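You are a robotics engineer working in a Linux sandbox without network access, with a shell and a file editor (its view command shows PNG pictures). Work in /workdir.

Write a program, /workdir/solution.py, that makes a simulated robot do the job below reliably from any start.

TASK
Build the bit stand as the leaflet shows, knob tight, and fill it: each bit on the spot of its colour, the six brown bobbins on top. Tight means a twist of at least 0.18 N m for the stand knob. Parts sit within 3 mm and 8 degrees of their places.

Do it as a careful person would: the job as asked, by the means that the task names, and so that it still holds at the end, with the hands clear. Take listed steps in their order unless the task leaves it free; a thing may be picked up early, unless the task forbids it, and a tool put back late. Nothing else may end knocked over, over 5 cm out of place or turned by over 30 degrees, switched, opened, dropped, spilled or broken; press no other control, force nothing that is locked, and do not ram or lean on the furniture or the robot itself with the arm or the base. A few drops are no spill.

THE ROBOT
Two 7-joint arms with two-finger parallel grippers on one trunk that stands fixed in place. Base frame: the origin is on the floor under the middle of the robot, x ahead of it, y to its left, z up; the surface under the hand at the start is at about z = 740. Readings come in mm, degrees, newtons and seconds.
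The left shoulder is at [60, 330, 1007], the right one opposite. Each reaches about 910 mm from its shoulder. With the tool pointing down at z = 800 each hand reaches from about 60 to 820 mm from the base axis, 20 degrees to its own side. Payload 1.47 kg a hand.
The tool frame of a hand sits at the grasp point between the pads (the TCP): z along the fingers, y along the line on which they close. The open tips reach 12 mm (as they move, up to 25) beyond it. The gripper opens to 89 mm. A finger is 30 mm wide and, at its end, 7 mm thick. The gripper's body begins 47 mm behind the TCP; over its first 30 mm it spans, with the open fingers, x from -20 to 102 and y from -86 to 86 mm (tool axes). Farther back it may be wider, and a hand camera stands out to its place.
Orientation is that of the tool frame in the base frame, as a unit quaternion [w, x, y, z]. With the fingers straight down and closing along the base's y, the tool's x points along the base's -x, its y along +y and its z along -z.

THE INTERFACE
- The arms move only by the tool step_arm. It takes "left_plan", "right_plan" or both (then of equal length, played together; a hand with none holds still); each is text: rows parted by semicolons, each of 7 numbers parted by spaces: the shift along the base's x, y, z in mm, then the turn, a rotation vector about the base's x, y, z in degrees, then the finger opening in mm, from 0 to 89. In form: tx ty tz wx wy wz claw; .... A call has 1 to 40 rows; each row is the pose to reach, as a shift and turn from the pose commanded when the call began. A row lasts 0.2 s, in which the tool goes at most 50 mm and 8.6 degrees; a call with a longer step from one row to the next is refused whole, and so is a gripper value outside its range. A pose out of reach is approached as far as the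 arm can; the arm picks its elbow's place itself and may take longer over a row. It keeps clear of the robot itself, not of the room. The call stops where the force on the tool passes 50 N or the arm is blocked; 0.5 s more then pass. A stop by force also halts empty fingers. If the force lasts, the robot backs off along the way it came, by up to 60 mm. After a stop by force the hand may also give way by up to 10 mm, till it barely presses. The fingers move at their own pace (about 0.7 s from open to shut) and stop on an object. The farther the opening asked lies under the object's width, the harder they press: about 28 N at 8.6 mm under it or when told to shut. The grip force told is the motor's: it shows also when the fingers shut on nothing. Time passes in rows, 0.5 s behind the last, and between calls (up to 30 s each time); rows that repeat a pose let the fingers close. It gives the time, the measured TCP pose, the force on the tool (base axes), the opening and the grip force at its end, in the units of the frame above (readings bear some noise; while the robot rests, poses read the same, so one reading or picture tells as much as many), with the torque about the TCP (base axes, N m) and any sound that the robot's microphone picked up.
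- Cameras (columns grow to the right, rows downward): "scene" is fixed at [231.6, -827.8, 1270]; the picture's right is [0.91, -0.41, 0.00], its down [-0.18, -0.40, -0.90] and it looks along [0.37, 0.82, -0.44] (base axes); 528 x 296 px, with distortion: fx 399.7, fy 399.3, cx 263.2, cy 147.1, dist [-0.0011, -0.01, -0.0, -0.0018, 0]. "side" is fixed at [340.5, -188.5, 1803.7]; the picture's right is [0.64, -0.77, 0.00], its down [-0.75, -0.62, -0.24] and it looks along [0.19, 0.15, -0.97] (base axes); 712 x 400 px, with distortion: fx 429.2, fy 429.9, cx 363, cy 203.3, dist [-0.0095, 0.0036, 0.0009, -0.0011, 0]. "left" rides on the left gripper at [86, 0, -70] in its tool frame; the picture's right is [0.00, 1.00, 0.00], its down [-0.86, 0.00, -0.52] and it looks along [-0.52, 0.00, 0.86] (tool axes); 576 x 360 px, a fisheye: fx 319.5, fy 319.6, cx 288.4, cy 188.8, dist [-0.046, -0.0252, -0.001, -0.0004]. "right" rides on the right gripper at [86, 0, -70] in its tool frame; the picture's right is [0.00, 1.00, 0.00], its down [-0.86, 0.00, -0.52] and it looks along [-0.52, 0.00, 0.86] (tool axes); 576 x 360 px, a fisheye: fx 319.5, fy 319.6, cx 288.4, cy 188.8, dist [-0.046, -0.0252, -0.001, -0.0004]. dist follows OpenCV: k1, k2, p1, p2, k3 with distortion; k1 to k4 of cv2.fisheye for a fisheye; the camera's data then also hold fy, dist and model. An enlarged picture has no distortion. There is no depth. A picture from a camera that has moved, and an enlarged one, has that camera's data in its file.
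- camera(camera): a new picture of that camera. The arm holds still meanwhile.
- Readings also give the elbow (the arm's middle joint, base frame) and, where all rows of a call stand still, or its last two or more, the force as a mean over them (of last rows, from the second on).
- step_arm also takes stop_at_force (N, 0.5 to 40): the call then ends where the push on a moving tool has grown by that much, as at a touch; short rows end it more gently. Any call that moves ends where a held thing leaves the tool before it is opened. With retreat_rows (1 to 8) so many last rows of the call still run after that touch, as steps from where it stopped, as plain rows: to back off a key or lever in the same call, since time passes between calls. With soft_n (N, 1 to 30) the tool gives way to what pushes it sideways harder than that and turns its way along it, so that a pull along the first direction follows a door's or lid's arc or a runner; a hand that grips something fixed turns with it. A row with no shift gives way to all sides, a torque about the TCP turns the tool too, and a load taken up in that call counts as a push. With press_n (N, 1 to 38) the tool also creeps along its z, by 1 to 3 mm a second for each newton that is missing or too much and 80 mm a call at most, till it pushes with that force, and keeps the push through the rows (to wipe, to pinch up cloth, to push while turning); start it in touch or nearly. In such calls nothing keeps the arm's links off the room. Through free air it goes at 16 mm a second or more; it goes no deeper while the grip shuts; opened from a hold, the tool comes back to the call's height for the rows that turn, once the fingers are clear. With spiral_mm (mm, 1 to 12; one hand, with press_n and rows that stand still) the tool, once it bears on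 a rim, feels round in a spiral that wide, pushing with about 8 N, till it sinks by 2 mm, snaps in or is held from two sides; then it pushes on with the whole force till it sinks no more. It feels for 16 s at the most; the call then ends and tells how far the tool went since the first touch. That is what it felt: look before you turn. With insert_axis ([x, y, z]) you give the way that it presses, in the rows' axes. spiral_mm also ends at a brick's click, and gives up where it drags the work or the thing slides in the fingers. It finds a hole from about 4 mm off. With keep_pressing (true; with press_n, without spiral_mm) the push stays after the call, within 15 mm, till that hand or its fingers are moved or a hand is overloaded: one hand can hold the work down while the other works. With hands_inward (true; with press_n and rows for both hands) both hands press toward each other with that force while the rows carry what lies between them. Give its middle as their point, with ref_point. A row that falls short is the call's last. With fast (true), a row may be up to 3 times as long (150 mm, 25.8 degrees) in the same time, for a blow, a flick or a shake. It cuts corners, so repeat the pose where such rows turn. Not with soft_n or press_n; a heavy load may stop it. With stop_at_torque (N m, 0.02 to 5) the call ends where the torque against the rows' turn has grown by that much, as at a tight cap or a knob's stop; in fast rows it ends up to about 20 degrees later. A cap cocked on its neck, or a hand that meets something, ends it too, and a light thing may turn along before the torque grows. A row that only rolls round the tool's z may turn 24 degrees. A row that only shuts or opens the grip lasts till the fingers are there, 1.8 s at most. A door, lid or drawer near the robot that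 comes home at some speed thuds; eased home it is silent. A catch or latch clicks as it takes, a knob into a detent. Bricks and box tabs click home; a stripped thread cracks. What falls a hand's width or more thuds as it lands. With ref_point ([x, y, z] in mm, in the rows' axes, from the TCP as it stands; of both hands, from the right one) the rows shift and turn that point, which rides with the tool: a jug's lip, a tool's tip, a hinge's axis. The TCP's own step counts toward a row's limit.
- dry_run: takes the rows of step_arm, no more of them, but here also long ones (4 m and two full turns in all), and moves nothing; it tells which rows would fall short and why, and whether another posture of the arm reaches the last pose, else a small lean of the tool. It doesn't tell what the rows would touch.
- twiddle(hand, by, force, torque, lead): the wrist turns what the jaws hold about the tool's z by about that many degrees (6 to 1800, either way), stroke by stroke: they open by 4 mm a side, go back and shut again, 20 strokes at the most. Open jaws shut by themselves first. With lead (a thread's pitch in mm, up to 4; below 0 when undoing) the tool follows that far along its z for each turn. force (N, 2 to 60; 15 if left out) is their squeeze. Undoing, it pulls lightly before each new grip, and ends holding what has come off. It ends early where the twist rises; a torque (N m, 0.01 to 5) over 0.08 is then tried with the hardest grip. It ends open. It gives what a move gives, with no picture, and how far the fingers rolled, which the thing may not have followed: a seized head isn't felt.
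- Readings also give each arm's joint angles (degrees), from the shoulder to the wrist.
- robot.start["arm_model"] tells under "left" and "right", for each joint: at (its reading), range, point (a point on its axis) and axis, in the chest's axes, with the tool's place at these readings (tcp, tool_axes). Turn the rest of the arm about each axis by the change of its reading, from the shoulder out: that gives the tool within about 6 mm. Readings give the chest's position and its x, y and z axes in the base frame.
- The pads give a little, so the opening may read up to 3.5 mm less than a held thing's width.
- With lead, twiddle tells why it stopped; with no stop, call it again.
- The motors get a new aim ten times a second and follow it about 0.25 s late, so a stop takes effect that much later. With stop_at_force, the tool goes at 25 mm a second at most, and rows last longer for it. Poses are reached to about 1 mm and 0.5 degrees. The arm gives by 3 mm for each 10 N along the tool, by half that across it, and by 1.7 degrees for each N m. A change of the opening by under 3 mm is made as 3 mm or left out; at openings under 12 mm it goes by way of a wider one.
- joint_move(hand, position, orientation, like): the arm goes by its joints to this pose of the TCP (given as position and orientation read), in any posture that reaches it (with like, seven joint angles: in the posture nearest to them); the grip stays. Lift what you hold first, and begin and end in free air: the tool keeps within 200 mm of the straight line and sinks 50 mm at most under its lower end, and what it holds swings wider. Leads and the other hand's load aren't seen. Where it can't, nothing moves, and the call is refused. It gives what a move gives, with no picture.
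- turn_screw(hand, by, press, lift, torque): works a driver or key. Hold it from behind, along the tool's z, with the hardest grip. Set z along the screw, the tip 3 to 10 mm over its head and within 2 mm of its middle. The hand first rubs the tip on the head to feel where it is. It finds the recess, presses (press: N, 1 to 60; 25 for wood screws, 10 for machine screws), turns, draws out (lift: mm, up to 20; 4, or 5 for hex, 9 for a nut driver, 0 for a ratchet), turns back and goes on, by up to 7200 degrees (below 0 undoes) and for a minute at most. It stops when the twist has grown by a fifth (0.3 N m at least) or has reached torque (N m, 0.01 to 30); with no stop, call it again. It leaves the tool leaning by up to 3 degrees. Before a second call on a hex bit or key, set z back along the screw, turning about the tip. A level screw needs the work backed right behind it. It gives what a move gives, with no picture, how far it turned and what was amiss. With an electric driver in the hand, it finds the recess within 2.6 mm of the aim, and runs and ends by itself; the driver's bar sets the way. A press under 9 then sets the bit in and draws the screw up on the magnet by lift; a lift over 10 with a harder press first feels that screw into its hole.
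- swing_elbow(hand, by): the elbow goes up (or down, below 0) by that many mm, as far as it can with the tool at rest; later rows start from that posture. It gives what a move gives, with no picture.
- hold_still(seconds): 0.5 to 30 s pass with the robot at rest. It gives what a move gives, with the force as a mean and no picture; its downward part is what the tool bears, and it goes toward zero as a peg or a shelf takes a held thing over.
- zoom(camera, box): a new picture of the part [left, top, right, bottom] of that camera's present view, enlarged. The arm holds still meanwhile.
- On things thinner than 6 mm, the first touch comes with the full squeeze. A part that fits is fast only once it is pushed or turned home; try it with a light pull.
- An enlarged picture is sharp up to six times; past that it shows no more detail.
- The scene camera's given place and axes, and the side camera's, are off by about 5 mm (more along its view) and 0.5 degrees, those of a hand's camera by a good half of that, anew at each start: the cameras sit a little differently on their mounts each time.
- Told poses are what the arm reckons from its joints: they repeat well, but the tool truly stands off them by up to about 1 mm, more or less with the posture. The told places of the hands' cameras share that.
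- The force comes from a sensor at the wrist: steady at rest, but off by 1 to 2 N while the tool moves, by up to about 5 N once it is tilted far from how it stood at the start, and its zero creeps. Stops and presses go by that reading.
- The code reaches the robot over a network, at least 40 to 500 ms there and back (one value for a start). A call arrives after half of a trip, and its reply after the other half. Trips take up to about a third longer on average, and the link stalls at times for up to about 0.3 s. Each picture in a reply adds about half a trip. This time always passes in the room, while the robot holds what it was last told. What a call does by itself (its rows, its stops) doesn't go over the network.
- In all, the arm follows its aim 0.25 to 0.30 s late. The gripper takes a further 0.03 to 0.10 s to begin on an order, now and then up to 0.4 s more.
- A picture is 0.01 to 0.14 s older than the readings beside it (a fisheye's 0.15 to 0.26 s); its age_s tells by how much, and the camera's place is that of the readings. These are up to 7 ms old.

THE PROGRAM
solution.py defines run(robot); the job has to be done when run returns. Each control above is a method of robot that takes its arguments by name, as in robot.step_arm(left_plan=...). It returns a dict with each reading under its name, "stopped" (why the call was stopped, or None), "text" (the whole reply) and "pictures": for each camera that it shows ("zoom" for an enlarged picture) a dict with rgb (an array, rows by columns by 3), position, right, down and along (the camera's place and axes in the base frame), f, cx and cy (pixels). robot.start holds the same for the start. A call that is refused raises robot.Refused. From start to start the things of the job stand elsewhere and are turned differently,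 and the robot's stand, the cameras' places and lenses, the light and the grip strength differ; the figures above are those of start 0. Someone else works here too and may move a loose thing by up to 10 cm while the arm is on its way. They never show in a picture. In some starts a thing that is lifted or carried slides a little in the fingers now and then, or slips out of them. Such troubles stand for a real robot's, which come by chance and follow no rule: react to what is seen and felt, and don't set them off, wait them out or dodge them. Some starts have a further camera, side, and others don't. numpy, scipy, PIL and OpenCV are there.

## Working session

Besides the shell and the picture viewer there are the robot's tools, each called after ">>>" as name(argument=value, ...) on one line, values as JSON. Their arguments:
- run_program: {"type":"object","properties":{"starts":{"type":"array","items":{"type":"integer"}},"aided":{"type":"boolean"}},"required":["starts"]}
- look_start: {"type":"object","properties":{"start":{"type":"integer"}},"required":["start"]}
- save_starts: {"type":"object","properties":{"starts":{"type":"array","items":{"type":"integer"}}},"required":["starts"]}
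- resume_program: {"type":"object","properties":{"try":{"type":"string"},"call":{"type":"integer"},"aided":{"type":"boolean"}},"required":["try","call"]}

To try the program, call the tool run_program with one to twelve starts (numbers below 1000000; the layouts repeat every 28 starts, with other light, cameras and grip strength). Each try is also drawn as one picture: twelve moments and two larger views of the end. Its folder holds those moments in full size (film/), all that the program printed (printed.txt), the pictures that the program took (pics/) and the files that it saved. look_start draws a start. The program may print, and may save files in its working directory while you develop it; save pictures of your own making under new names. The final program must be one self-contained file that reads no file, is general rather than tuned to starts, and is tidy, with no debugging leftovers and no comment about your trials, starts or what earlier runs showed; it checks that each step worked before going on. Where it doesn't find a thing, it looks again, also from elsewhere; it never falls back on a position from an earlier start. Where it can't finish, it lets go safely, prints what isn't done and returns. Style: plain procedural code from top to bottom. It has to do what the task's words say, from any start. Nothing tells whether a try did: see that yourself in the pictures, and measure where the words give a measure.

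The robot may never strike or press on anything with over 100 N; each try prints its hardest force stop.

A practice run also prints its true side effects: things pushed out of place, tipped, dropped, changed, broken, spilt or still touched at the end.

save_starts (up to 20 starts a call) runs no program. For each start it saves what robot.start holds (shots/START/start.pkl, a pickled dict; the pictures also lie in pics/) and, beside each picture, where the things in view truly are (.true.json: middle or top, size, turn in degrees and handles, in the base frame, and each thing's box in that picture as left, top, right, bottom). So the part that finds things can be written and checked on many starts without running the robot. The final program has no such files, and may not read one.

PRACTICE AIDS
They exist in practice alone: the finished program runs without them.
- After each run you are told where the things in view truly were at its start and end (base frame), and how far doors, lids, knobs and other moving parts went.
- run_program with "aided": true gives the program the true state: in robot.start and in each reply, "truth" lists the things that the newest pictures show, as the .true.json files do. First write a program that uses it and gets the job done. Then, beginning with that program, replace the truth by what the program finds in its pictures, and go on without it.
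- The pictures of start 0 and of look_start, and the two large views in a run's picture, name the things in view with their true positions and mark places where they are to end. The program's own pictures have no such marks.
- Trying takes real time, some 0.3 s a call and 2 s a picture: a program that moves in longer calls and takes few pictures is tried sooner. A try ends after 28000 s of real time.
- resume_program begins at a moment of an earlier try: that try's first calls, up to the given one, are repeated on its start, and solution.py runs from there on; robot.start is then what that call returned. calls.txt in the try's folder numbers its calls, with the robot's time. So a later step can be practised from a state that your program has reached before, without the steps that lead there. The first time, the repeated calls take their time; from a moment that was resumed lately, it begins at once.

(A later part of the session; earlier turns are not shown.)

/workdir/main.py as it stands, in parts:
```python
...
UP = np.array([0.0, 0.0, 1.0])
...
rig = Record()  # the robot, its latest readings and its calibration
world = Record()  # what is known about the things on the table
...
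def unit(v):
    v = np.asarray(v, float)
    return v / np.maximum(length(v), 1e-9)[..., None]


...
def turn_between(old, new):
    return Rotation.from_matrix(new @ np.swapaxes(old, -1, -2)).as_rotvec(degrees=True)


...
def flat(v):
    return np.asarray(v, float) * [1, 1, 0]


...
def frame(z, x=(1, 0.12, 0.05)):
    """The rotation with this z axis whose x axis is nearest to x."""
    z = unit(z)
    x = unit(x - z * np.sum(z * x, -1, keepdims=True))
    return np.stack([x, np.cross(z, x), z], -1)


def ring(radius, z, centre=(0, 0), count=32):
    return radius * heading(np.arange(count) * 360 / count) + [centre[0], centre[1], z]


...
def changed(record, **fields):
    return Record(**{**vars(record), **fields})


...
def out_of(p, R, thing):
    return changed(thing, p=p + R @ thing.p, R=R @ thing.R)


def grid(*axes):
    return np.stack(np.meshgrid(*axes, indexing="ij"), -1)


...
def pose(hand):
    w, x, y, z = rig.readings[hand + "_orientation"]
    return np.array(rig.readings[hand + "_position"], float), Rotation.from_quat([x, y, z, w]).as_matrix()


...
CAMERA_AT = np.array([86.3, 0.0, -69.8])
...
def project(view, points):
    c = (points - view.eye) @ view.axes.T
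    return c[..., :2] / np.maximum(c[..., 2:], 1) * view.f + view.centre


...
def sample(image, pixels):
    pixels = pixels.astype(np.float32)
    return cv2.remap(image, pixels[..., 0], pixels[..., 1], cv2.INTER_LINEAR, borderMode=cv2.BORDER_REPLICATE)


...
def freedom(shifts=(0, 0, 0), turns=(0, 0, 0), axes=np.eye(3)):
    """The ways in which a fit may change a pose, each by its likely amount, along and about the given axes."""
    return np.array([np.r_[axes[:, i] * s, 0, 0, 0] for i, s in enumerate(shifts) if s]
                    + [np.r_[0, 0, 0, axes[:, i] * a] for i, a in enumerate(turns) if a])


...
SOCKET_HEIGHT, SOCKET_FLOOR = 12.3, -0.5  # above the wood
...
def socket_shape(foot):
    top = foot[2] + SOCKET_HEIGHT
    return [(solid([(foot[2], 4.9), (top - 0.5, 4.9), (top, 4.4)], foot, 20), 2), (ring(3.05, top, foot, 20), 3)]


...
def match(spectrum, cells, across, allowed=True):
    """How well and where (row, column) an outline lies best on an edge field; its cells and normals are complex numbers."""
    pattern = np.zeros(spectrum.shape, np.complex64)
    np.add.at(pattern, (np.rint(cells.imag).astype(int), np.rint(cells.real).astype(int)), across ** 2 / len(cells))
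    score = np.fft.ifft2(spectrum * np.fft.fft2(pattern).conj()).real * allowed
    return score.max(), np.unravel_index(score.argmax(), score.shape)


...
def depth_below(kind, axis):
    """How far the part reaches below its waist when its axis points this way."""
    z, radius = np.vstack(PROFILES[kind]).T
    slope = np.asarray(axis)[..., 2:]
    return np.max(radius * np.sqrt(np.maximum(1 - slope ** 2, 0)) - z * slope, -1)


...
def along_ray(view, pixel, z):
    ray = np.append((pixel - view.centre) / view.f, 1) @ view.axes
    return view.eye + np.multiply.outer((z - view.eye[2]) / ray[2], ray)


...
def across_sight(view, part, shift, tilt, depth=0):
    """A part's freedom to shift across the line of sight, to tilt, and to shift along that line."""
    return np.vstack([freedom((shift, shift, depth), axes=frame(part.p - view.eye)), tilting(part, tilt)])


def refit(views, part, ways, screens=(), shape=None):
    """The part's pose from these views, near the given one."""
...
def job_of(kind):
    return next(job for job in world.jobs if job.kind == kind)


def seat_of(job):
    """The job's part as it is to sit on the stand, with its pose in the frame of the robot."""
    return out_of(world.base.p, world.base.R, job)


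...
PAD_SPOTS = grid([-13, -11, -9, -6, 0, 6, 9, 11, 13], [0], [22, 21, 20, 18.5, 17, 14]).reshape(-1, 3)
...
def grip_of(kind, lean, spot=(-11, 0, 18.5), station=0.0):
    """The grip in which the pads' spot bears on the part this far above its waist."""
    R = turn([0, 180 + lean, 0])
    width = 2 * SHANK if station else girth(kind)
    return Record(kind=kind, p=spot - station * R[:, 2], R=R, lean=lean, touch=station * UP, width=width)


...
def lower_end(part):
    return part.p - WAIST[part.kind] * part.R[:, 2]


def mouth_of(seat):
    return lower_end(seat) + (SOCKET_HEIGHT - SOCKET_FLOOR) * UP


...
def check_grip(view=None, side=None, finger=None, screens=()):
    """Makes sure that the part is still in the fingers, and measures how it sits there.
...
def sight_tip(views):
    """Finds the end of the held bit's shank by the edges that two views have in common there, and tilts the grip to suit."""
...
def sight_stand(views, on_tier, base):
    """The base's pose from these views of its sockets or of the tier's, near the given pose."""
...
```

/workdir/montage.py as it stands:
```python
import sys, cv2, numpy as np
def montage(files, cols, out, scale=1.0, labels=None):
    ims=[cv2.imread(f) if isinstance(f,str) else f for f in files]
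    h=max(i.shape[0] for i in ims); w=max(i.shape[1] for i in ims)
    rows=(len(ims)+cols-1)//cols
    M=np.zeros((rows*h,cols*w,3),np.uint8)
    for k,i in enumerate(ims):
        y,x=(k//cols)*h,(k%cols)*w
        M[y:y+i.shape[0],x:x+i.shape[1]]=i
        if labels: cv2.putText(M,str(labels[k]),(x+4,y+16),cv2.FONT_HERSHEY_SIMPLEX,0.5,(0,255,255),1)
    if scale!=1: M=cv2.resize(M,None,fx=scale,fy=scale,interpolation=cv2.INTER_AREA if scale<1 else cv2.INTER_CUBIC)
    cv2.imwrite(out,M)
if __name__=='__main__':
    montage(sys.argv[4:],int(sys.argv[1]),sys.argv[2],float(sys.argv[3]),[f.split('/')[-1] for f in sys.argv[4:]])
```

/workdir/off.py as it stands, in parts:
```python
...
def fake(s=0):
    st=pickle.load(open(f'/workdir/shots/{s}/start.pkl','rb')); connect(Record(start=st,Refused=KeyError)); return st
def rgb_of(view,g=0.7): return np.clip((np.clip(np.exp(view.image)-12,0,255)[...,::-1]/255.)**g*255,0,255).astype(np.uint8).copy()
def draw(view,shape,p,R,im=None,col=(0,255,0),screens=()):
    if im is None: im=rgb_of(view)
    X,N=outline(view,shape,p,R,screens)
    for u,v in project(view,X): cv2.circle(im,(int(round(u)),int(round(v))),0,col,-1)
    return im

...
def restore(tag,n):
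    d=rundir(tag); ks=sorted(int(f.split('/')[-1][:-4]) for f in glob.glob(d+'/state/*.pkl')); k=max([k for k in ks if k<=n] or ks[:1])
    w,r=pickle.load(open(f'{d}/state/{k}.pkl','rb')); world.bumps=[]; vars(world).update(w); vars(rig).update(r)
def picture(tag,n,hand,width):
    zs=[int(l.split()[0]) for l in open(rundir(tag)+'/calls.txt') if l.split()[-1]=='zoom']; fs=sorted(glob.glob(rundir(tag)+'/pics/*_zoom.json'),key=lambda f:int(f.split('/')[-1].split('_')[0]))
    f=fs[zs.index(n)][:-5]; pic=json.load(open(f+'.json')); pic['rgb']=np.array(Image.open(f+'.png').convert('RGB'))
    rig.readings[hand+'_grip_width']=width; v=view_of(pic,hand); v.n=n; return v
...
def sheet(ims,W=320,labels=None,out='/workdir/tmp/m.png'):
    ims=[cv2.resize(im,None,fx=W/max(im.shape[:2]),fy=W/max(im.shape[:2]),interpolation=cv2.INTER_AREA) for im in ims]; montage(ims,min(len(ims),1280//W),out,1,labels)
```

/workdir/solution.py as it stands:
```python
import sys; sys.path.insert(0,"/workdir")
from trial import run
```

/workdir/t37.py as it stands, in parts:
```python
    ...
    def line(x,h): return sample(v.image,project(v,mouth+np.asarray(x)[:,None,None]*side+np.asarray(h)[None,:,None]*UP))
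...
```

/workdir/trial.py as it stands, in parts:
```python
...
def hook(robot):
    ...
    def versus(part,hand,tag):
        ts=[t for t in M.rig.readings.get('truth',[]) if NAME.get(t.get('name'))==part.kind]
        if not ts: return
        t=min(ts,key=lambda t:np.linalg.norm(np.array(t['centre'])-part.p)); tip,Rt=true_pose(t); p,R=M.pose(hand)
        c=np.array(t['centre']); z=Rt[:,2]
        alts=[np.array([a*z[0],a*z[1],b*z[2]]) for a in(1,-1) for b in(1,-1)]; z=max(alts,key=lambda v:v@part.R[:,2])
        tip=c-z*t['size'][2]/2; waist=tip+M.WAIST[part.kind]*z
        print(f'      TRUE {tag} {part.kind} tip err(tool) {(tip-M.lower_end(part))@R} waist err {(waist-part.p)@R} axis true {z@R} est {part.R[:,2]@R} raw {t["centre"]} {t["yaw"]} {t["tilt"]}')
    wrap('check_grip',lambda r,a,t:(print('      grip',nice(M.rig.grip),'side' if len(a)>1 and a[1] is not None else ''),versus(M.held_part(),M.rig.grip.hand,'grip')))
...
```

```bash
cd /workdir && cp main.py solution.py; for s in 26 27 40; do echo "#### $s"; grep -E "TRUE|===|beside|^white|^blue|  tip " runs/030_start$s/log.txt | sed -E 's/ +/ /g; s/raw.*//; s/\[ /[/g; s/err\(tool\)//; s/axis //' | cut -c1-150 | head -42; done
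```

```text
#### 26
=== white bit call 67 t106 real 138 cpu 23
=== white bit call 79 t163 real 205 cpu 31
 TRUE hover blue tip  [-3.11 -0.95 2.02] waist err [-3.1 0.43 2.08] true [0.88 0.04 -0.47] est [0.88 -0. -0.47] 
 TRUE hold blue tip  [-3.02 -1.11 2.2 ] waist err [-3.01 0.27 2.25] true [0.87 0.03 -0.49] est [0.87 -0. -0.5 ] 
 TRUE grip blue tip  [-1.83 -14.03 1.63] waist err [-0.34 0.7 -1.08] true [0.87 0.03 -0.49] est [0.83 -0.37 -0.42] 
=== white bit call 104 t224 real 277 cpu 39
 TRUE hover white tip  [-1.11 -1.29 0.27] waist err [-1.11 -1.25 0.5 ] true [1. -0. 0.03] est [1. -0. 0.02] 
 TRUE hold white tip  [-2.06 -1.23 0.32] waist err [-2.06 -1.2 0.64] true [1. -0. 0.01] est [1. -0. -0.] 
 TRUE grip white tip  [-1.4 -1.04 0.15] waist err [-1.4 -0.5 -0.01] true [1. -0. 0.01] est [1. -0.02 0.01] 
=== white bit call 129 t282 real 337 cpu 44
 TRUE hover white tip  [-0.19 -0.75 0.69] waist err [-0.27 -0.73 0.73] true [-0.49 0.01 -0.87] est [-0.49 0. -0.87] 
 TRUE hover white tip  [-0.03 -0.87 0.87] waist err [-0.14 -0.83 0.93] true [-0.5 0. -0.87] est [-0.5 0. -0.87] 
 TRUE hold white tip  [0.29 0.05 1.43] waist err [0.18 0.08 1.5 ] true [-0.5 -0. -0.86] est [-0.5 -0. -0.87] 
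 TRUE grip white tip  [0.18 0.13 0.6 ] waist err [0.17 0.17 0.6 ] true [-0.51 -0. -0.86] est [-0.51 -0. -0.86] 
 TRUE grip white tip  [-0.24 0.13 0.25] waist err [-0.39 -0.04 0.34] true [-0.51 -0. -0.86] est [-0.5 0. -0.87] 
 TRUE grip white tip  [-0.38 -0.02 0.79] waist err [-0.44 -0.23 0.83] true [-0.51 -0. -0.86] est [-0.5 0. -0.86] 
 tip [0. 0. 0.]
 TRUE tip white tip  [-0.38 -0.02 0.79] waist err [-0.44 -0.23 0.83] true [-0.51 -0. -0.86] est [-0.5 0. -0.86] 
 beside False
=== UNSEAT
 TRUE hover white tip  [-1.11 -0.99 -1.14] waist err [-1.16 -0.52 -1.21] true [0.87 0.02 -0.5 ] est [0.87 0. -0.5 ] 
 TRUE hold white tip  [-1.19 -1.73 -1.26] waist err [-1.19 -0.7 -1.22] true [0.86 0.03 -0.5 ] est [0.86 -0. -0.5 ] 
 TRUE grip white tip  [-1.06 -1.32 -1.21] waist err [-1.03 -1.14 -1.15] true [0.86 0.01 -0.5 ] est [0.86 0.01 -0.51] 
=== white bit call 196 t436 real 524 cpu 50
 TRUE hover white tip  [-1.1 -0.14 -1.24] waist err [-1.48 0.18 -0.99] true [-0.55 0.02 -0.84] est [-0.53 0.01 -0.85] 
 TRUE hold white tip  [-0.28 -0.61 -0.3 ] waist err [-0.65 -0.28 -0.03] true [-0.59 0.01 -0.81] est [-0.58 -0. -0.82] 
 TRUE grip white tip  [-1.43 -0.36 -0.57] waist err [-1.09 -0.18 -0.82] true [-0.59 0.01 -0.81] est [-0.6 0. -0.8] 
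 TRUE grip white tip  [0.72 1.12 -0.41] waist err [0.54 0.74 -0.27] true [-0.6 -0.01 -0.8 ] est [-0.59 -0. -0.8 ] 
 TRUE grip white tip  [0.34 0.52 -0.41] waist err [0.26 0.27 -0.35] true [-0.6 -0.01 -0.8 ] est [-0.6 -0. -0.8] 
 tip [0. 0. 0.]
 TRUE tip white tip  [0.34 0.52 -0.41] waist err [0.26 0.27 -0.35] true [-0.6 -0.01 -0.8 ] est [-0.6 -0. -0.8] 
 beside False
=== UNSEAT
 TRUE hover white tip  [-1.28 -0.61 -1.39] waist err [-0.68 -0.84 -0.38] true [0.86 -0.03 -0.5 ] est [0.85 -0.03 -0.53] 
 TRUE hold white tip  [-1.67 -1.23 -1.96] waist err [-1.08 -1.42 -0.87] true [0.89 -0.01 -0.46] est [0.87 -0. -0.5 ] 
 TRUE grip white tip  [-1.85 -2.33 -1.44] waist err [-1.36 -2.04 -0.54] true [0.89 -0.01 -0.46] est [0.87 -0.02 -0.49] 
=== white bit call 255 t564 real 708 cpu 55
 TRUE hover white tip  [-1.1 0. -0.95] waist err [-1.33 0.36 -0.79] true [-0.56 0.02 -0.83] est [-0.55 0.01 -0.83] 
 TRUE hold white tip  [-0.45 -0.47 -1.69] waist err [-0.68 -0.68 -1.53] true [-0.58 -0.01 -0.81] est [-0.57 -0. -0.82] 
 TRUE grip white tip  [-1.15 -0.55 -0.85] waist err [-0.8 -0.79 -1.09] true [-0.58 -0.01 -0.81] est [-0.59 -0. -0.81] 
 TRUE grip white tip  [1.02 0.88 -1.36] waist err [1.14 0.37 -1.44] true [-0.59 -0.02 -0.81] est [-0.59 -0. -0.8 ] 
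 TRUE grip white tip  [0.11 1.01 -0.65] waist err [0.47 0.62 -0.91] true [-0.59 -0.02 -0.81] est [-0.6 -0. -0.8] 
#### 27
=== white bit call 67 t109 real 133 cpu 21
 TRUE hover white tip  [0.83 0.45 -1.75] waist err [0.71 0.4 -2.23] true [0.97 -0.01 -0.25] est [0.97 -0. -0.23] 
 TRUE hold white tip  [0.72 0.23 -1.66] waist err [0.59 0.18 -2.13] true [0.96 0. -0.27] est [0.97 0. -0.26] 
 TRUE grip white tip  [0.98 0.55 -1.65] waist err [0.91 0.58 -1.91] true [0.96 0. -0.27] est [0.96 0. -0.26] 
=== white bit call 91 t184 real 194 cpu 25
 TRUE hover white tip  [1.72 0.16 -0.82] waist err [1.71 0.37 -0.81] true [-0.53 -0. -0.85] est [-0.53 -0.01 -0.85] 
 TRUE hold white tip  [1.4 1.1 -1.36] waist err [1.39 0.74 -1.34] true [-0.5 -0.01 -0.86] est [-0.5 0. -0.86] 
 TRUE grip white tip  [1.1 1.05 -0.92] waist err [1.49 0.79 -1.15] true [-0.5 -0.01 -0.86] est [-0.51 -0. -0.86] 
 TRUE grip white tip  [0.61 -0.17 -1.21] waist err [0.83 -0.14 -1.34] true [-0.5 0. -0.86] est [-0.51 -0. -0.86] 
 TRUE grip white tip  [0.68 -0.93 -1.39] waist err [1.08 -0.92 -1.63] true [-0.5 0. -0.86] est [-0.51 -0. -0.86] 
 tip [0. 0. 0.]
 TRUE tip white tip  [0.68 -0.93 -1.39] waist err [1.08 -0.92 -1.63] true [-0.5 0. -0.86] est [-0.51 -0. -0.86] 
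 beside False
=== UNSEAT
 TRUE hover white tip  [1.99 1.26 -0.92] waist err [2.15 -1.09 -0.75] true [0.89 -0.01 -0.46] est [0.88 0.06 -0.46] 
 TRUE hold white tip  [1.58 1.52 -0.63] waist err [1.61 -0.82 -0.39] true [0.87 -0.07 -0.49] est [0.87 -0. -0.5 ] 
 TRUE grip white tip  [2.17 -0.47 -0.43] waist err [2.2 -1.48 -0.27] true [0.87 -0.07 -0.49] est [0.87 -0.04 -0.49] 
=== white bit call 152 t318 real 343 cpu 30
 TRUE hover white tip  [2.11 -1.53 -0.94] waist err [1.88 -1.03 -0.78] true [-0.56 0.01 -0.83] est [-0.55 -0.01 -0.83] 
 TRUE hold white tip  [2.04 -0.72 -1.03] waist err [1.82 -0.74 -0.88] true [-0.58 0. -0.82] est [-0.57 0.01 -0.82] 
 TRUE grip white tip  [1.24 -1.06 -1.13] waist err [1.58 -1.25 -1.38] true [-0.58 0. -0.82] est [-0.59 0.01 -0.81] 
 TRUE grip white tip  [0.7 -0.43 -1.38] waist err [0.41 -0.32 -1.17] true [-0.6 0.01 -0.8 ] est [-0.59 0.01 -0.8 ] 
 TRUE grip white tip  [-0.09 0.33 -0.88] waist err [-0. 0.52 -0.95] true [-0.6 0.01 -0.8 ] est [-0.61 0.01 -0.8 ] 
 tip [0. 0. 0.]
 TRUE tip white tip  [-0.09 0.33 -0.88] waist err [-0. 0.52 -0.95] true [-0.6 0.01 -0.8 ] est [-0.61 0.01 -0.8 ] 
 beside False
=== UNSEAT
 TRUE hover white tip  [2.62 -0.11 0.06] waist err [2.26 0.04 -0.59] true [0.87 -0. -0.5 ] est [0.88 -0.01 -0.48] 
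 TRUE hold white tip  [2.15 0.09 -0.21] waist err [2.06 0.24 -0.36] true [0.86 0.01 -0.51] est [0.87 0. -0.5 ] 
 TRUE grip white tip  [1.7 1.44 -0.45] waist err [1.64 -1.06 -0.75] true [0.84 0.01 -0.54] est [0.85 0.08 -0.53] 
=== white bit call 209 t445 real 510 cpu 35
 TRUE hover white tip  [1.76 -1.33 -1.39] waist err [1.59 -1.09 -1.29] true [-0.51 0. -0.86] est [-0.5 -0. -0.87] 
 TRUE hold white tip  [1.75 -0.48 -1.4 ] waist err [1.58 -0.8 -1.3 ] true [-0.51 -0. -0.86] est [-0.5 0.01 -0.86] 
 TRUE grip white tip  [1.24 -0.19 -0.95] waist err [1.58 -0.35 -1.15] true [-0.51 -0. -0.86] est [-0.52 0. -0.86] 
 TRUE grip white tip  [0.41 0.68 -1.94] waist err [0.28 0.62 -1.86] true [-0.53 -0. -0.85] est [-0.53 -0. -0.85] 
 TRUE grip white tip  [0.1 -0.28 -1.43] waist err [0.24 -0.26 -1.52] true [-0.53 -0. -0.85] est [-0.53 -0. -0.85] 
 tip [0. 0. 0.]
 TRUE tip white tip  [0.1 -0.28 -1.43] waist err [0.24 -0.26 -1.52] true [-0.53 -0. -0.85] est [-0.53 -0. -0.85] 
 beside False
=== blue bit call 246 t521 real 632 cpu 38
 TRUE hover blue tip  [1.02 1.67 -0.36] waist err [1.62 -0.23 -0.69] true [-0.54 -0.05 -0.84] est [-0.56 -0. -0.83] 
 TRUE hold blue tip  [1.87 2.25 -0.93] waist err [2.46 0.34 -1.28] true [-0.56 -0.05 -0.83] est [-0.57 -0. -0.82] 
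#### 40
=== white bit call 67 t100 real 174 cpu 19
 TRUE hover white tip  [0.17 0.73 2.23] waist err [0.15 0.78 0.88] true [-1. 0. -0.01] est [-1. -0. 0.03] 
 TRUE hold white tip  [0.1 0.58 2.13] waist err [0.13 0.62 0.79] true [-1. 0. -0.04] est [-1. 0. -0.] 
 TRUE grip white tip  [-0.02 0.07 3.41] waist err [-0. 0.15 1.04] true [-1. 0. -0.04] est [-1. 0. 0.03] 
=== white bit call 91 t169 real 232 cpu 23
 TRUE hover white tip  [-0.53 0.84 0.92] waist err [-0.49 0.39 0.91] true [-0.49 -0.02 -0.87] est [-0.49 -0. -0.87] 
 TRUE hold white tip  [-0.79 0.1 0.1 ] waist err [-0.81 0.29 0.11] true [-0.5 -0. -0.87] est [-0.5 -0.01 -0.87] 
 TRUE grip white tip  [-0.12 0.38 0.64] waist err [-0.1 0.38 0.63] true [-0.5 -0.01 -0.87] est [-0.5 -0.01 -0.87] 
 TRUE grip white tip  [1.27 0.46 0.53] waist err [0.89 0.16 0.76] true [-0.51 -0.02 -0.86] est [-0.5 -0.01 -0.87] 
 TRUE grip white tip  [0.78 -0.71 0.5 ] waist err [0.71 -1.09 0.54] true [-0.51 -0.02 -0.86] est [-0.51 -0.01 -0.86] 
 tip [0. 0. 0.]
 TRUE tip white tip  [0.78 -0.71 0.5 ] waist err [0.71 -1.09 0.54] true [-0.51 -0.02 -0.86] est [-0.51 -0.01 -0.86] 
 beside False
=== UNSEAT
 TRUE hover white tip  [-0.63 1.5 0.24] waist err [-0.98 0.06 -0.37] true [0.84 0. -0.54] est [0.85 0.05 -0.53] 
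 TRUE hold white tip  [-0.23 1.51 0.41] waist err [-0.88 0.22 -0.63] true [0.85 -0.04 -0.53] est [0.87 0. -0.5 ] 
 TRUE grip white tip  [0.51 0.5 -0.04] waist err [0.05 -0.9 -0.75] true [0.85 -0.04 -0.53] est [0.86 0. -0.51] 
=== white bit call 150 t286 real 382 cpu 29
 TRUE hover white tip  [-0.15 0.32 0.8 ] waist err [-0.41 0.48 0.98] true [-0.56 0.01 -0.83] est [-0.55 0. -0.83] 
 TRUE hold white tip  [0.08 0.22 0.75] waist err [-0.38 0.36 1.07] true [-0.59 -0. -0.81] est [-0.57 -0.01 -0.82] 
 TRUE grip white tip  [-0.16 0.57 1.02] waist err [0.06 0.83 0.85] true [-0.58 0. -0.81] est [-0.59 -0. -0.81] 
white bit: the part slipped out of the fingers
=== white bit call 172 t334 real 434 cpu 32
 TRUE hover white tip  [-0.19 0.32 0.76] waist err [-0.51 0.48 1. ] true [-0.6 0. -0.8] est [-0.59 -0. -0.8 ] 
 TRUE hold white tip  [-0.2 0.32 0.76] waist err [-0.53 0.48 0.99] true [-0.58 0.01 -0.81] est [-0.57 0. -0.82] 
 TRUE grip white tip  [-0.69 0.21 1.1 ] waist err [-0.51 0.1 0.97] true [-0.58 0.01 -0.81] est [-0.59 0.01 -0.81] 
 TRUE grip white tip  [0.12 -1.11 0.6 ] waist err [0.19 -0.76 0.56] true [-0.58 0.02 -0.82] est [-0.58 0.01 -0.81] 
 TRUE grip white tip  [0.07 -0.79 1.13] waist err [0.32 -0.23 0.96] true [-0.58 0.02 -0.82] est [-0.59 0. -0.81] 
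 tip [0. 0. 0.]
 TRUE tip white tip  [0.07 -0.79 1.13] waist err [0.32 -0.23 0.96] true [-0.58 0.02 -0.82] est [-0.59 0. -0.81] 
 beside False
=== UNSEAT
 TRUE hover white tip  [-0.47 -2.31 1.2 ] waist err [0.47 -0.17 0.49] true [-0.55 0.01 -0.84] est [-0.58 -0.06 -0.81] 
 TRUE hold white tip  [-0.67 -2.64 1.23] waist err [0.46 -0.4 0.68] true [-0.46 0.07 -0.88] est [-0.5 -0. -0.87] 
 TRUE grip white tip  [4.13 -1.61 -2.35] waist err [2.85 0.18 -1.64] true [-0.46 0.07 -0.88] est [-0.43 0.01 -0.91] 
=== white bit call 246 t488 real 641 cpu 39
 TRUE hover white tip  [-0.62 0.49 0.49] waist err [-0.68 1.02 0.53] true [-0.57 0.02 -0.82] est [-0.57 -0. -0.82] 
 TRUE hold white tip  [-0.53 0.86 0.42] waist err [-0.59 1.27 0.47] true [-0.57 0.01 -0.82] est [-0.57 0. -0.82] 
 TRUE grip white tip  [-0.9 0.87 1.33] waist err [-0.53 0.86 1.07] true [-0.57 0.01 -0.82] est [-0.58 0.01 -0.81] 
 TRUE grip white tip  [1.1 -0.69 0.76] waist err [0.81 -0.31 0.96] true [-0.57 0.02 -0.82] est [-0.56 0.01 -0.83] 
 TRUE grip white tip  [0.8 -0.23 0.1 ] waist err [0.75 -0.2 0.13] true [-0.58 0. -0.81] est [-0.58 0. -0.81] 
 tip [0. 0. 0.]
```

```bash
cd /workdir && cat > t74.py <<'E'
import re,glob,sys,numpy as np
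for d in sorted(glob.glob(f'runs/{sys.argv[1]}_start*'),key=lambda d:int(d.split('start')[1])):
    out=[];n=0
    for l in open(d+'/log.txt'):
        m=re.match(r'\s+#(\d+)',l)
        if m:n=int(m[1])
        m=re.match(r'\s+TRUE tip (\w+) tip err\(tool\) \[(.*?)\].*axis true \[(.*?)\] est \[(.*?)\]',l)
        if m:
            e,a,b=(np.array(x.split(),float) for x in m.groups()[1:]); da=np.degrees(np.arctan2(-a[0],-a[2])-np.arctan2(-b[0],-b[2]))
            out.append(f'{m[1][0]}@{n}({e[0]:.1f},{e[2]:.1f};{da:.0f}°)')
        if l.strip()=='beside True': out.append('BESIDE')
        if re.match(r'(white|blue|setting|the)',l): out.append('<'+l.strip()[:60]+'>')
    print(d.split('start')[1],' '.join(out))
E
python t74.py 030
```

```text
2 w@92(0.5,0.1;0°) w@151(-0.6,0.3;-1°) w@210(0.3,-0.1;-1°) b@249(-0.4,0.2;-1°)
5 w@93(-0.1,-0.9;-0°) w@152(0.7,-0.7;0°) w@212(0.5,-0.4;-2°) <blue bit: the part slipped out of the fingers> <blue bit: the left arm was stopped on its way: stopped (left> b@340(1.7,-0.2;1°) b@404(0.0,-0.2;-1°)
8 w@95(-0.3,0.5;2°) w@156(-1.1,1.0;-1°) w@216(-0.5,0.3;-0°) b@252(-0.4,0.3;0°) b@315(2.0,-1.1;2°)
21 w@93(0.0,-0.4;1°) w@154(1.3,1.6;0°) w@219(0.9,0.6;-1°) <blue bit: the blue part has turned in the fingers> b@296(0.1,0.7;0°) b@357(0.1,0.6;-1°)
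24 w@94(0.4,-1.1;-1°) w@154(-0.0,-0.4;-0°) <the white part is stuck in the stand> b@240(0.4,-0.6;-1°) b@303(-0.5,0.2;0°)
26 w@162(-0.4,0.8;0°) w@222(0.3,-0.4;0°) w@281(0.1,-0.7;-1°) b@321(-0.6,0.2;-1°) b@384(-0.8,0.2;1°)
27 w@119(0.7,-1.4;-0°) w@179(-0.1,-0.9;-0°) w@234(0.1,-1.4;0°) b@271(1.5,-2.0;1°) b@333(0.2,-0.8;-1°)
40 w@117(0.8,0.5;0°) <white bit: the part slipped out of the fingers> w@215(0.1,1.1;-1°) w@274(0.8,0.1;0°) b@340(0.8,1.4;0°) b@402(0.6,0.4;0°)
43 w@119(-0.9,0.8;0°) w@183(0.3,-0.1;0°) w@244(-0.3,1.0;-1°) b@311(1.0,-1.7;-2°) b@374(-0.5,1.2;-1°)
45 <white bit: the white part is not where it was> w@134(-0.8,1.1;-1°) w@193(-1.4,2.1;-1°) w@253(0.1,1.0;-1°) <blue bit: the blue part has turned in the fingers> b@303(1.0,0.6;1°) b@366(-0.1,1.2;-1°)
54 w@132(0.7,-0.3;-1°) w@190(-0.7,0.6;-0°) w@251(-0.5,0.1;0°) b@290(1.1,-0.2;0°) b@352(1.2,-1.1;0°)
55 w@118(2.1,-2.4;-4°) <white bit: the white part has turned in the fingers> w@138(1.1,-1.9;-4°) w@197(-0.1,-0.1;1°) w@255(0.3,-0.3;0°) b@295(-0.6,0.6;-1°) b@357(-0.2,0.6;-1°)
```

```bash
cd /workdir && cat > t75.py <<'E'
from off import *
import main as M
fake(0); restore('30_26',400)
tag='28_26'; hand='left'
def P(n): return picture(tag,n,hand,11.3)
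def setpose(v):
    q=Rotation.from_matrix(v.tool).as_quat(); rig.readings[hand+'_position']=v.tcp; rig.readings[hand+'_orientation']=[q[3],*q[:3]]
def show(t): g=rig.grip; print(t,'p',g.p,'lean %.1f'%np.degrees(np.arctan2(-g.R[0,2],-g.R[2,2])),'tip',lower_end(g))
ims=[]
f0=M.fit
def fit(views,shape,p,R,ways,screens=(),scales=(1,.3,.1)):
    r=f0(views,shape,p,R,ways,screens,scales); v=views[-1]; print('   fit',(r[0]-p)@v.tool,turn_between(R,r[1])@v.tool,round(r[2],2))
    ims.append(draw(v,shape,r[0],r[1],screens=screens)); return r
for base in (388,522):
    # the part as seen when hovering, then as held
    v=P(base+6); best=None
    for lean in (20,25,30,35):
        for sp in PAD_SPOTS[::2]:
            g=changed(grip_of('white',lean,sp),hand=hand); part=out_of(v.tcp,v.tool,g); s=refit([v],part,across_sight(v,part,.5,.5))
            if best is None or s.score>best[0]: best=(s.score,g,lean,sp)
    print(best[0],best[2:]); rig.grip=best[1]; M.fit=fit
    setpose(v); check_grip(v); show('pick')
    a=P(base+11); setpose(a); check_grip(a); show('first')
    b=P(base+15); setpose(b); check_grip(b); show('near')
    sight_tip([a,b]); show('tip'); M.fit=f0
def crop(im): h=im.shape[0]; return im[int(.3*h):,int(.15*h):int(.85*h)]
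sheet([crop(i) for i in ims],213)
E
python t75.py
```

```text
0.46806350350379944 (35, array([-13.,   0.,  22.]))
   fit [ 0.64 -0.08  0.66] [ 3.09 -1.25 -2.23] 0.67
   fit [-1.97 -0.05  2.82] [ 3.1  -6.67 -2.21] 0.71
pick p [-12.36  -0.08  22.66] lean 33.7 tip [ 5.66 -2.24 49.62]
   fit [0.07 0.09 0.07] [0.24 2.42 2.17] 0.79
   fit [0.2  0.09 0.19] [-0.69  4.76  0.85] 0.81
first p [-12.29   0.01  22.73] lean 36.3 tip [ 6.92 -1.56 48.9 ]
   fit [-0.02 -0.   -0.02] [ 0.13 -0.83  0.42] 0.69
   fit [ 0.69  0.01 -0.61] [-0.11  0.2   0.09] 0.71
near p [-12.31   0.    22.71] lean 35.5 tip [ 6.52 -1.48 49.15]
tip p [-12.31   0.    22.71] lean 39.4 tip [ 8.31 -1.49 47.78]
0.5856403112411499 (25, array([-13.,   0.,  22.]))
   fit [-0.98 -0.18 -1.01] [1.38 0.53 3.36] 0.67
   fit [-3.22 -0.17  1.01] [-0.1  -2.17  0.05] 0.73
pick p [-13.98  -0.18  20.99] lean 25.5 tip [ 0.03 -0.07 50.31]
   fit [0.2  0.01 0.21] [0.34 0.8  0.7 ] 0.74
   fit [-3.15 -0.1   2.97] [-0.47  0.18  0.22] 0.78
first p [-13.78  -0.16  21.2 ] lean 26.3 tip [ 0.63 -0.06 50.33]
   fit [-0.07  0.07 -0.07] [0.65 2.82 1.64] 0.72
   fit [ 0.83  0.02 -0.63] [-0.35  6.69  0.16] 0.76
near p [-13.85  -0.09  21.12] lean 29.1 tip [ 1.97  0.12 49.51]
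tip p [-13.85  -0.09  21.12] lean 34.4 tip [ 4.53  0.13 47.93]
```

View /workdir/tmp/m.png

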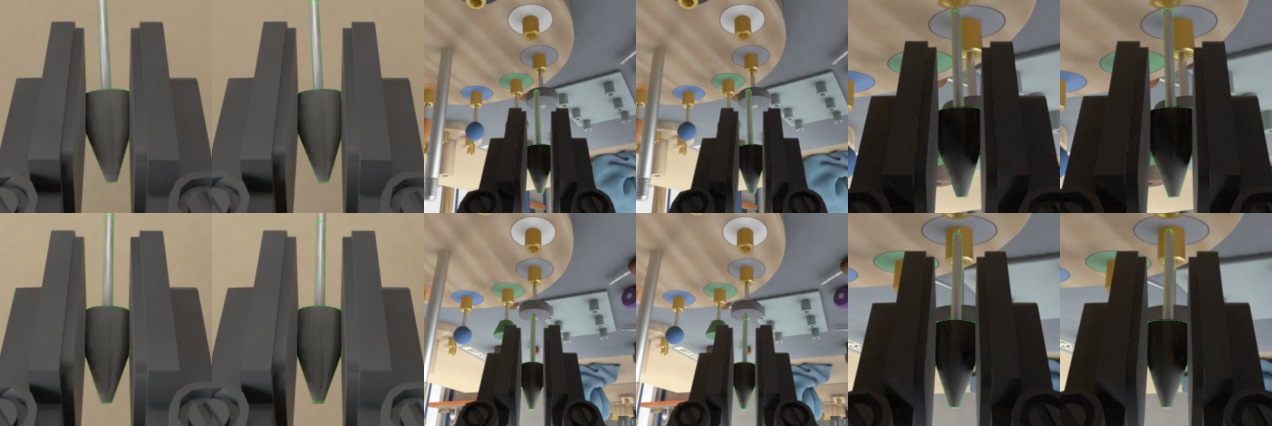

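```bash
cd /workdir && cat > t76.py <<'E'
from off import *
import sys
fake(0); tag=sys.argv[1]; restore('30_'+tag.split('_')[1],400); hand=sys.argv[2]
ims=[];ns=[int(a) for a in sys.argv[3:]]
mid=np.array([-4,0,33.]); S=frame(mid-CAMERA_AT,[0,1,0])
pts=mid+grid(np.arange(-28,32,.1),np.arange(-8,8,.1))@np.array([S[:,1],S[:,0]])
for n in ns:
    v=picture(tag,n,hand,11.3); im=sample(rgb_of(v,.55),project(v,v.tcp+pts@v.tool.T)).copy()
    for k in range(0,600,50): cv2.line(im,(0,k),(12,k),(0,255,0),1)
    ims.append(im)
montage(ims,len(ims),'/workdir/tmp/m.png',1,[str(n) for n in ns])
E
python t76.py 28_26 left 394 399 403 408 417 528 533 537
```

```text
(no output)
```

View /workdir/tmp/m.png

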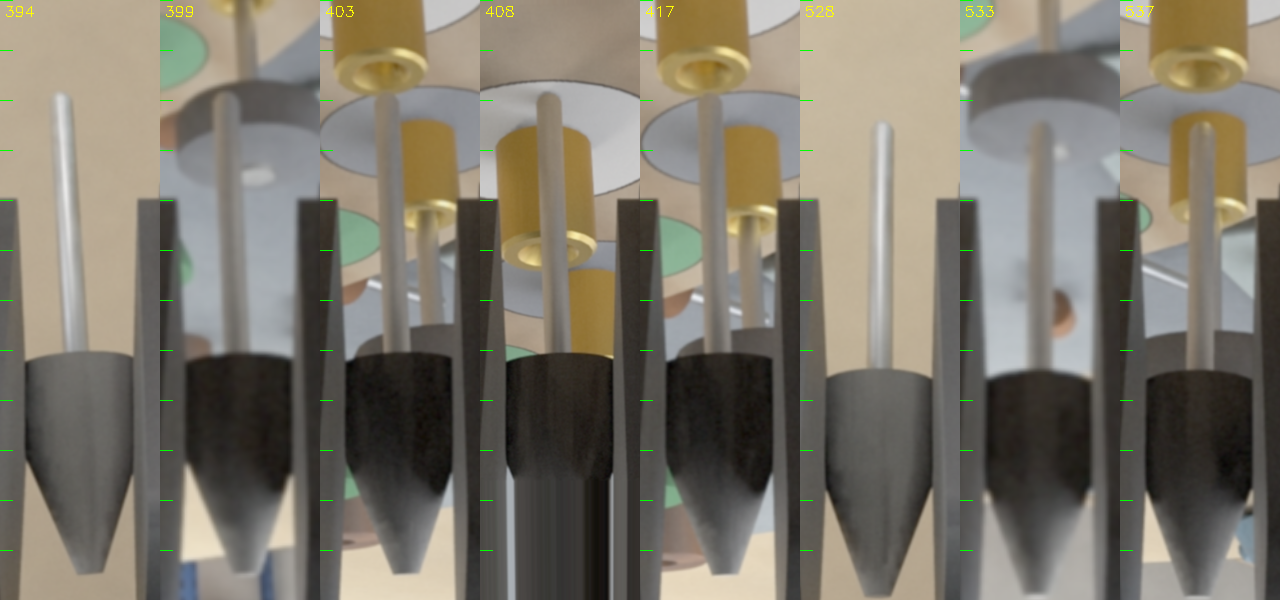

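```bash
cd /workdir && cat > t77.py <<'E'
from off import *
import sys
fake(0); tag=sys.argv[1]; restore('30_'+tag.split('_')[1],400); hand=sys.argv[2]
mouth=mouth_of(seat_of(job_of('white'))); print(mouth)
for n in map(int,sys.argv[3:]):
    v=picture(tag,n,hand,11.3); up=UP@v.tool
    m=sight_stand([v],False,world.base) if n>395 and abs(v.tcp[0]-680)<40 else None
    print(n,'tcp',v.tcp,'lean of vertical %.1f'%np.degrees(np.arctan2(-up[0],-up[2])),'side %.2f'%up[1],'mouth in tool',(mouth-v.tcp)@v.tool,'+6',(mouth+6*UP-v.tcp)@v.tool)
E
python t77.py 28_26 left 388 394 399 403 408 413 417 422 427 431 445 460 473 487 522 528 533 537 542 2>&1 | tail -21
```

```text
[688.03  11.51 783.19]
388 tcp [391.28 104.75 799.91] lean of vertical -51.3 side -0.00 mouth in tool [-124.05 -255.75 -127.42] +6 [-119.37 -255.77 -131.17]
394 tcp [391.53 104.34 817.86] lean of vertical -54.1 side -0.00 mouth in tool [-130.78 -256.79 -121.2 ] +6 [-125.92 -256.79 -124.72]
399 tcp [696.67  34.73 872.62] lean of vertical 29.3 side 0.06 mouth in tool [22.14 -3.78 90.04] +6 [19.21 -3.39 84.81]
403 tcp [694.37  31.93 835.93] lean of vertical 29.3 side 0.06 mouth in tool [ 7.33 -0.53 56.42] +6 [ 4.41 -0.14 51.2 ]
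408 tcp [695.26  31.71 815.63] lean of vertical 28.1 side 0.05 mouth in tool [-3.52  0.33 38.73] +6 [-6.35  0.64 33.44]
413 tcp [696.13  32.35 873.33] lean of vertical 28.0 side 0.05 mouth in tool [22.54 -2.99 90.04] +6 [19.73 -2.69 84.75]
417 tcp [694.53  31.04 836.64] lean of vertical 28.0 side 0.05 mouth in tool [ 7.03 -0.28 56.84] +6 [ 4.22  0.02 51.55]
422 tcp [695.39  33.19 815.76] lean of vertical 28.1 side 0.05 mouth in tool [-4.68  0.82 39.52] +6 [-7.5   1.14 34.24]
427 tcp [695.41  32.86 872.12] lean of vertical 28.0 side 0.05 mouth in tool [21.85 -2.03 89.09] +6 [19.04 -1.74 83.8 ]
431 tcp [694.6   31.66 837.11] lean of vertical 27.9 side 0.05 mouth in tool [ 6.72 -0.07 57.54] +6 [ 3.91  0.22 52.25]
445 tcp [695.    32.47 836.69] lean of vertical 27.9 side 0.05 mouth in tool [ 5.72 -0.09 57.59] +6 [ 2.91  0.21 52.3 ]
460 tcp [695.42  31.13 836.9 ] lean of vertical 27.3 side 0.02 mouth in tool [ 6.04  0.28 57.33] +6 [ 3.29  0.43 52.  ]
473 tcp [695.43  31.23 836.78] lean of vertical 27.2 side 0.02 mouth in tool [ 5.79  0.42 57.28] +6 [ 3.05  0.56 51.95]
487 tcp [695.74  30.82 836.59] lean of vertical 27.2 side 0.02 mouth in tool [ 5.91 -0.03 57.  ] +6 [ 3.18  0.1  51.66]
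522 tcp [393.58  15.95 798.13] lean of vertical -60.2 side -0.00 mouth in tool [-126.12 -188.13 -188.81] +6 [-120.91 -188.15 -191.79]
528 tcp [394.35  16.42 817.15] lean of vertical -59.3 side 0.00 mouth in tool [-144.32 -188.11 -176.67] +6 [-139.16 -188.1  -179.74]
533 tcp [691.78  27.35 868.75] lean of vertical 31.5 side 0.00 mouth in tool [30.88  1.49 81.41] +6 [27.75  1.5  76.3 ]
537 tcp [691.69  27.44 831.49] lean of vertical 31.5 side 0.00 mouth in tool [11.4   1.67 49.67] +6 [ 8.26  1.68 44.55]
542 tcp [692.12  27.99 812.55] lean of vertical 32.0 side -0.00 mouth in tool [ 1.2   1.63 33.85] +6 [-1.98  1.63 28.76]
```

```bash
cd /workdir && cat > t78.py <<'E'
from off import *
fake(0); tag='28_26'; restore('30_26',400); hand='left'
mid=np.array([-4,0,33.]); S=frame(mid-CAMERA_AT,[0,1,0])
def tool_pt(row,col): return mid+np.array([-28+row*.1,-8+col*.1])@np.array([S[:,1],S[:,0]])
v=picture(tag,408,hand,11.3)
mouth=mouth_of(seat_of(job_of('white')))
m,_,s=fit([v],socket_shape(-SOCKET_HEIGHT*UP)+[(ring(14.4,-SOCKET_HEIGHT),0)],mouth,np.eye(3),freedom((2,2,0),axes=frame(mouth-v.eye))); print(m-mouth,s,v.eye)
px=project(v,v.tcp+v.tool@tool_pt(93,549-480)); 
for h in (0,2,4):
    tip=along_ray(v,px,m[2]-SOCKET_HEIGHT+h); print(h,'tip-mouth',tip-m,'in tool',(tip-v.tcp)@v.tool)
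for n in (388,522):
    v=picture(tag,n,hand,19); R=v.tool
    for tilt in (-20,-10,-5,0,5,10):
        ax=-unit(flat(R[:,2])); ax=ax*np.cos(np.radians(tilt))+UP*np.sin(np.radians(tilt))
        p=along_ray(v,np.array([.515,.72])*v.image.shape[0],world.table+depth_below('white',ax))
        part=Record(kind='white',p=p,R=frame(ax)); s=refit([v],part,np.vstack([freedom((3,3,0)),freedom(turns=(0,0,3))])); print(n,tilt,s.p,round(s.score,3))
ims=[rgb_of(picture(tag,n,hand,19)) for n in (388,522,408)]+[rgb_of(picture(tag,400,'right',89))]; sheet(ims,640)
E
python t78.py
```

```text
[-1.76  0.22  1.21] 0.612963080406189 [742.74 132.03 840.6 ]
0 tip-mouth [  5.69  10.07 -12.3 ] in tool [11.36 -1.05 43.28]
2 tip-mouth [  7.17  13.28 -10.3 ] in tool [13.54 -0.97 39.85]
4 tip-mouth [ 8.65 16.5  -8.3 ] in tool [15.73 -0.89 36.42]
388 -20 [385.45 100.02 748.37] 0.621
388 -10 [384.98  99.65 748.09] 0.662
388 -5 [384.89  99.58 747.87] 0.621
388 0 [384.98  99.68 747.59] 0.747
388 5 [384.98  99.69 747.96] 0.647
388 10 [384.98  99.68 748.27] 0.621
522 -20 [385.37   9.84 748.37] 0.592
522 -10 [385.26   9.76 748.09] 0.573
522 -5 [385.24   9.78 747.87] 0.649
522 0 [385.37   9.9  747.59] 0.732
522 5 [385.55  10.06 747.96] 0.661
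522 10 [385.64  10.13 748.27] 0.633
```

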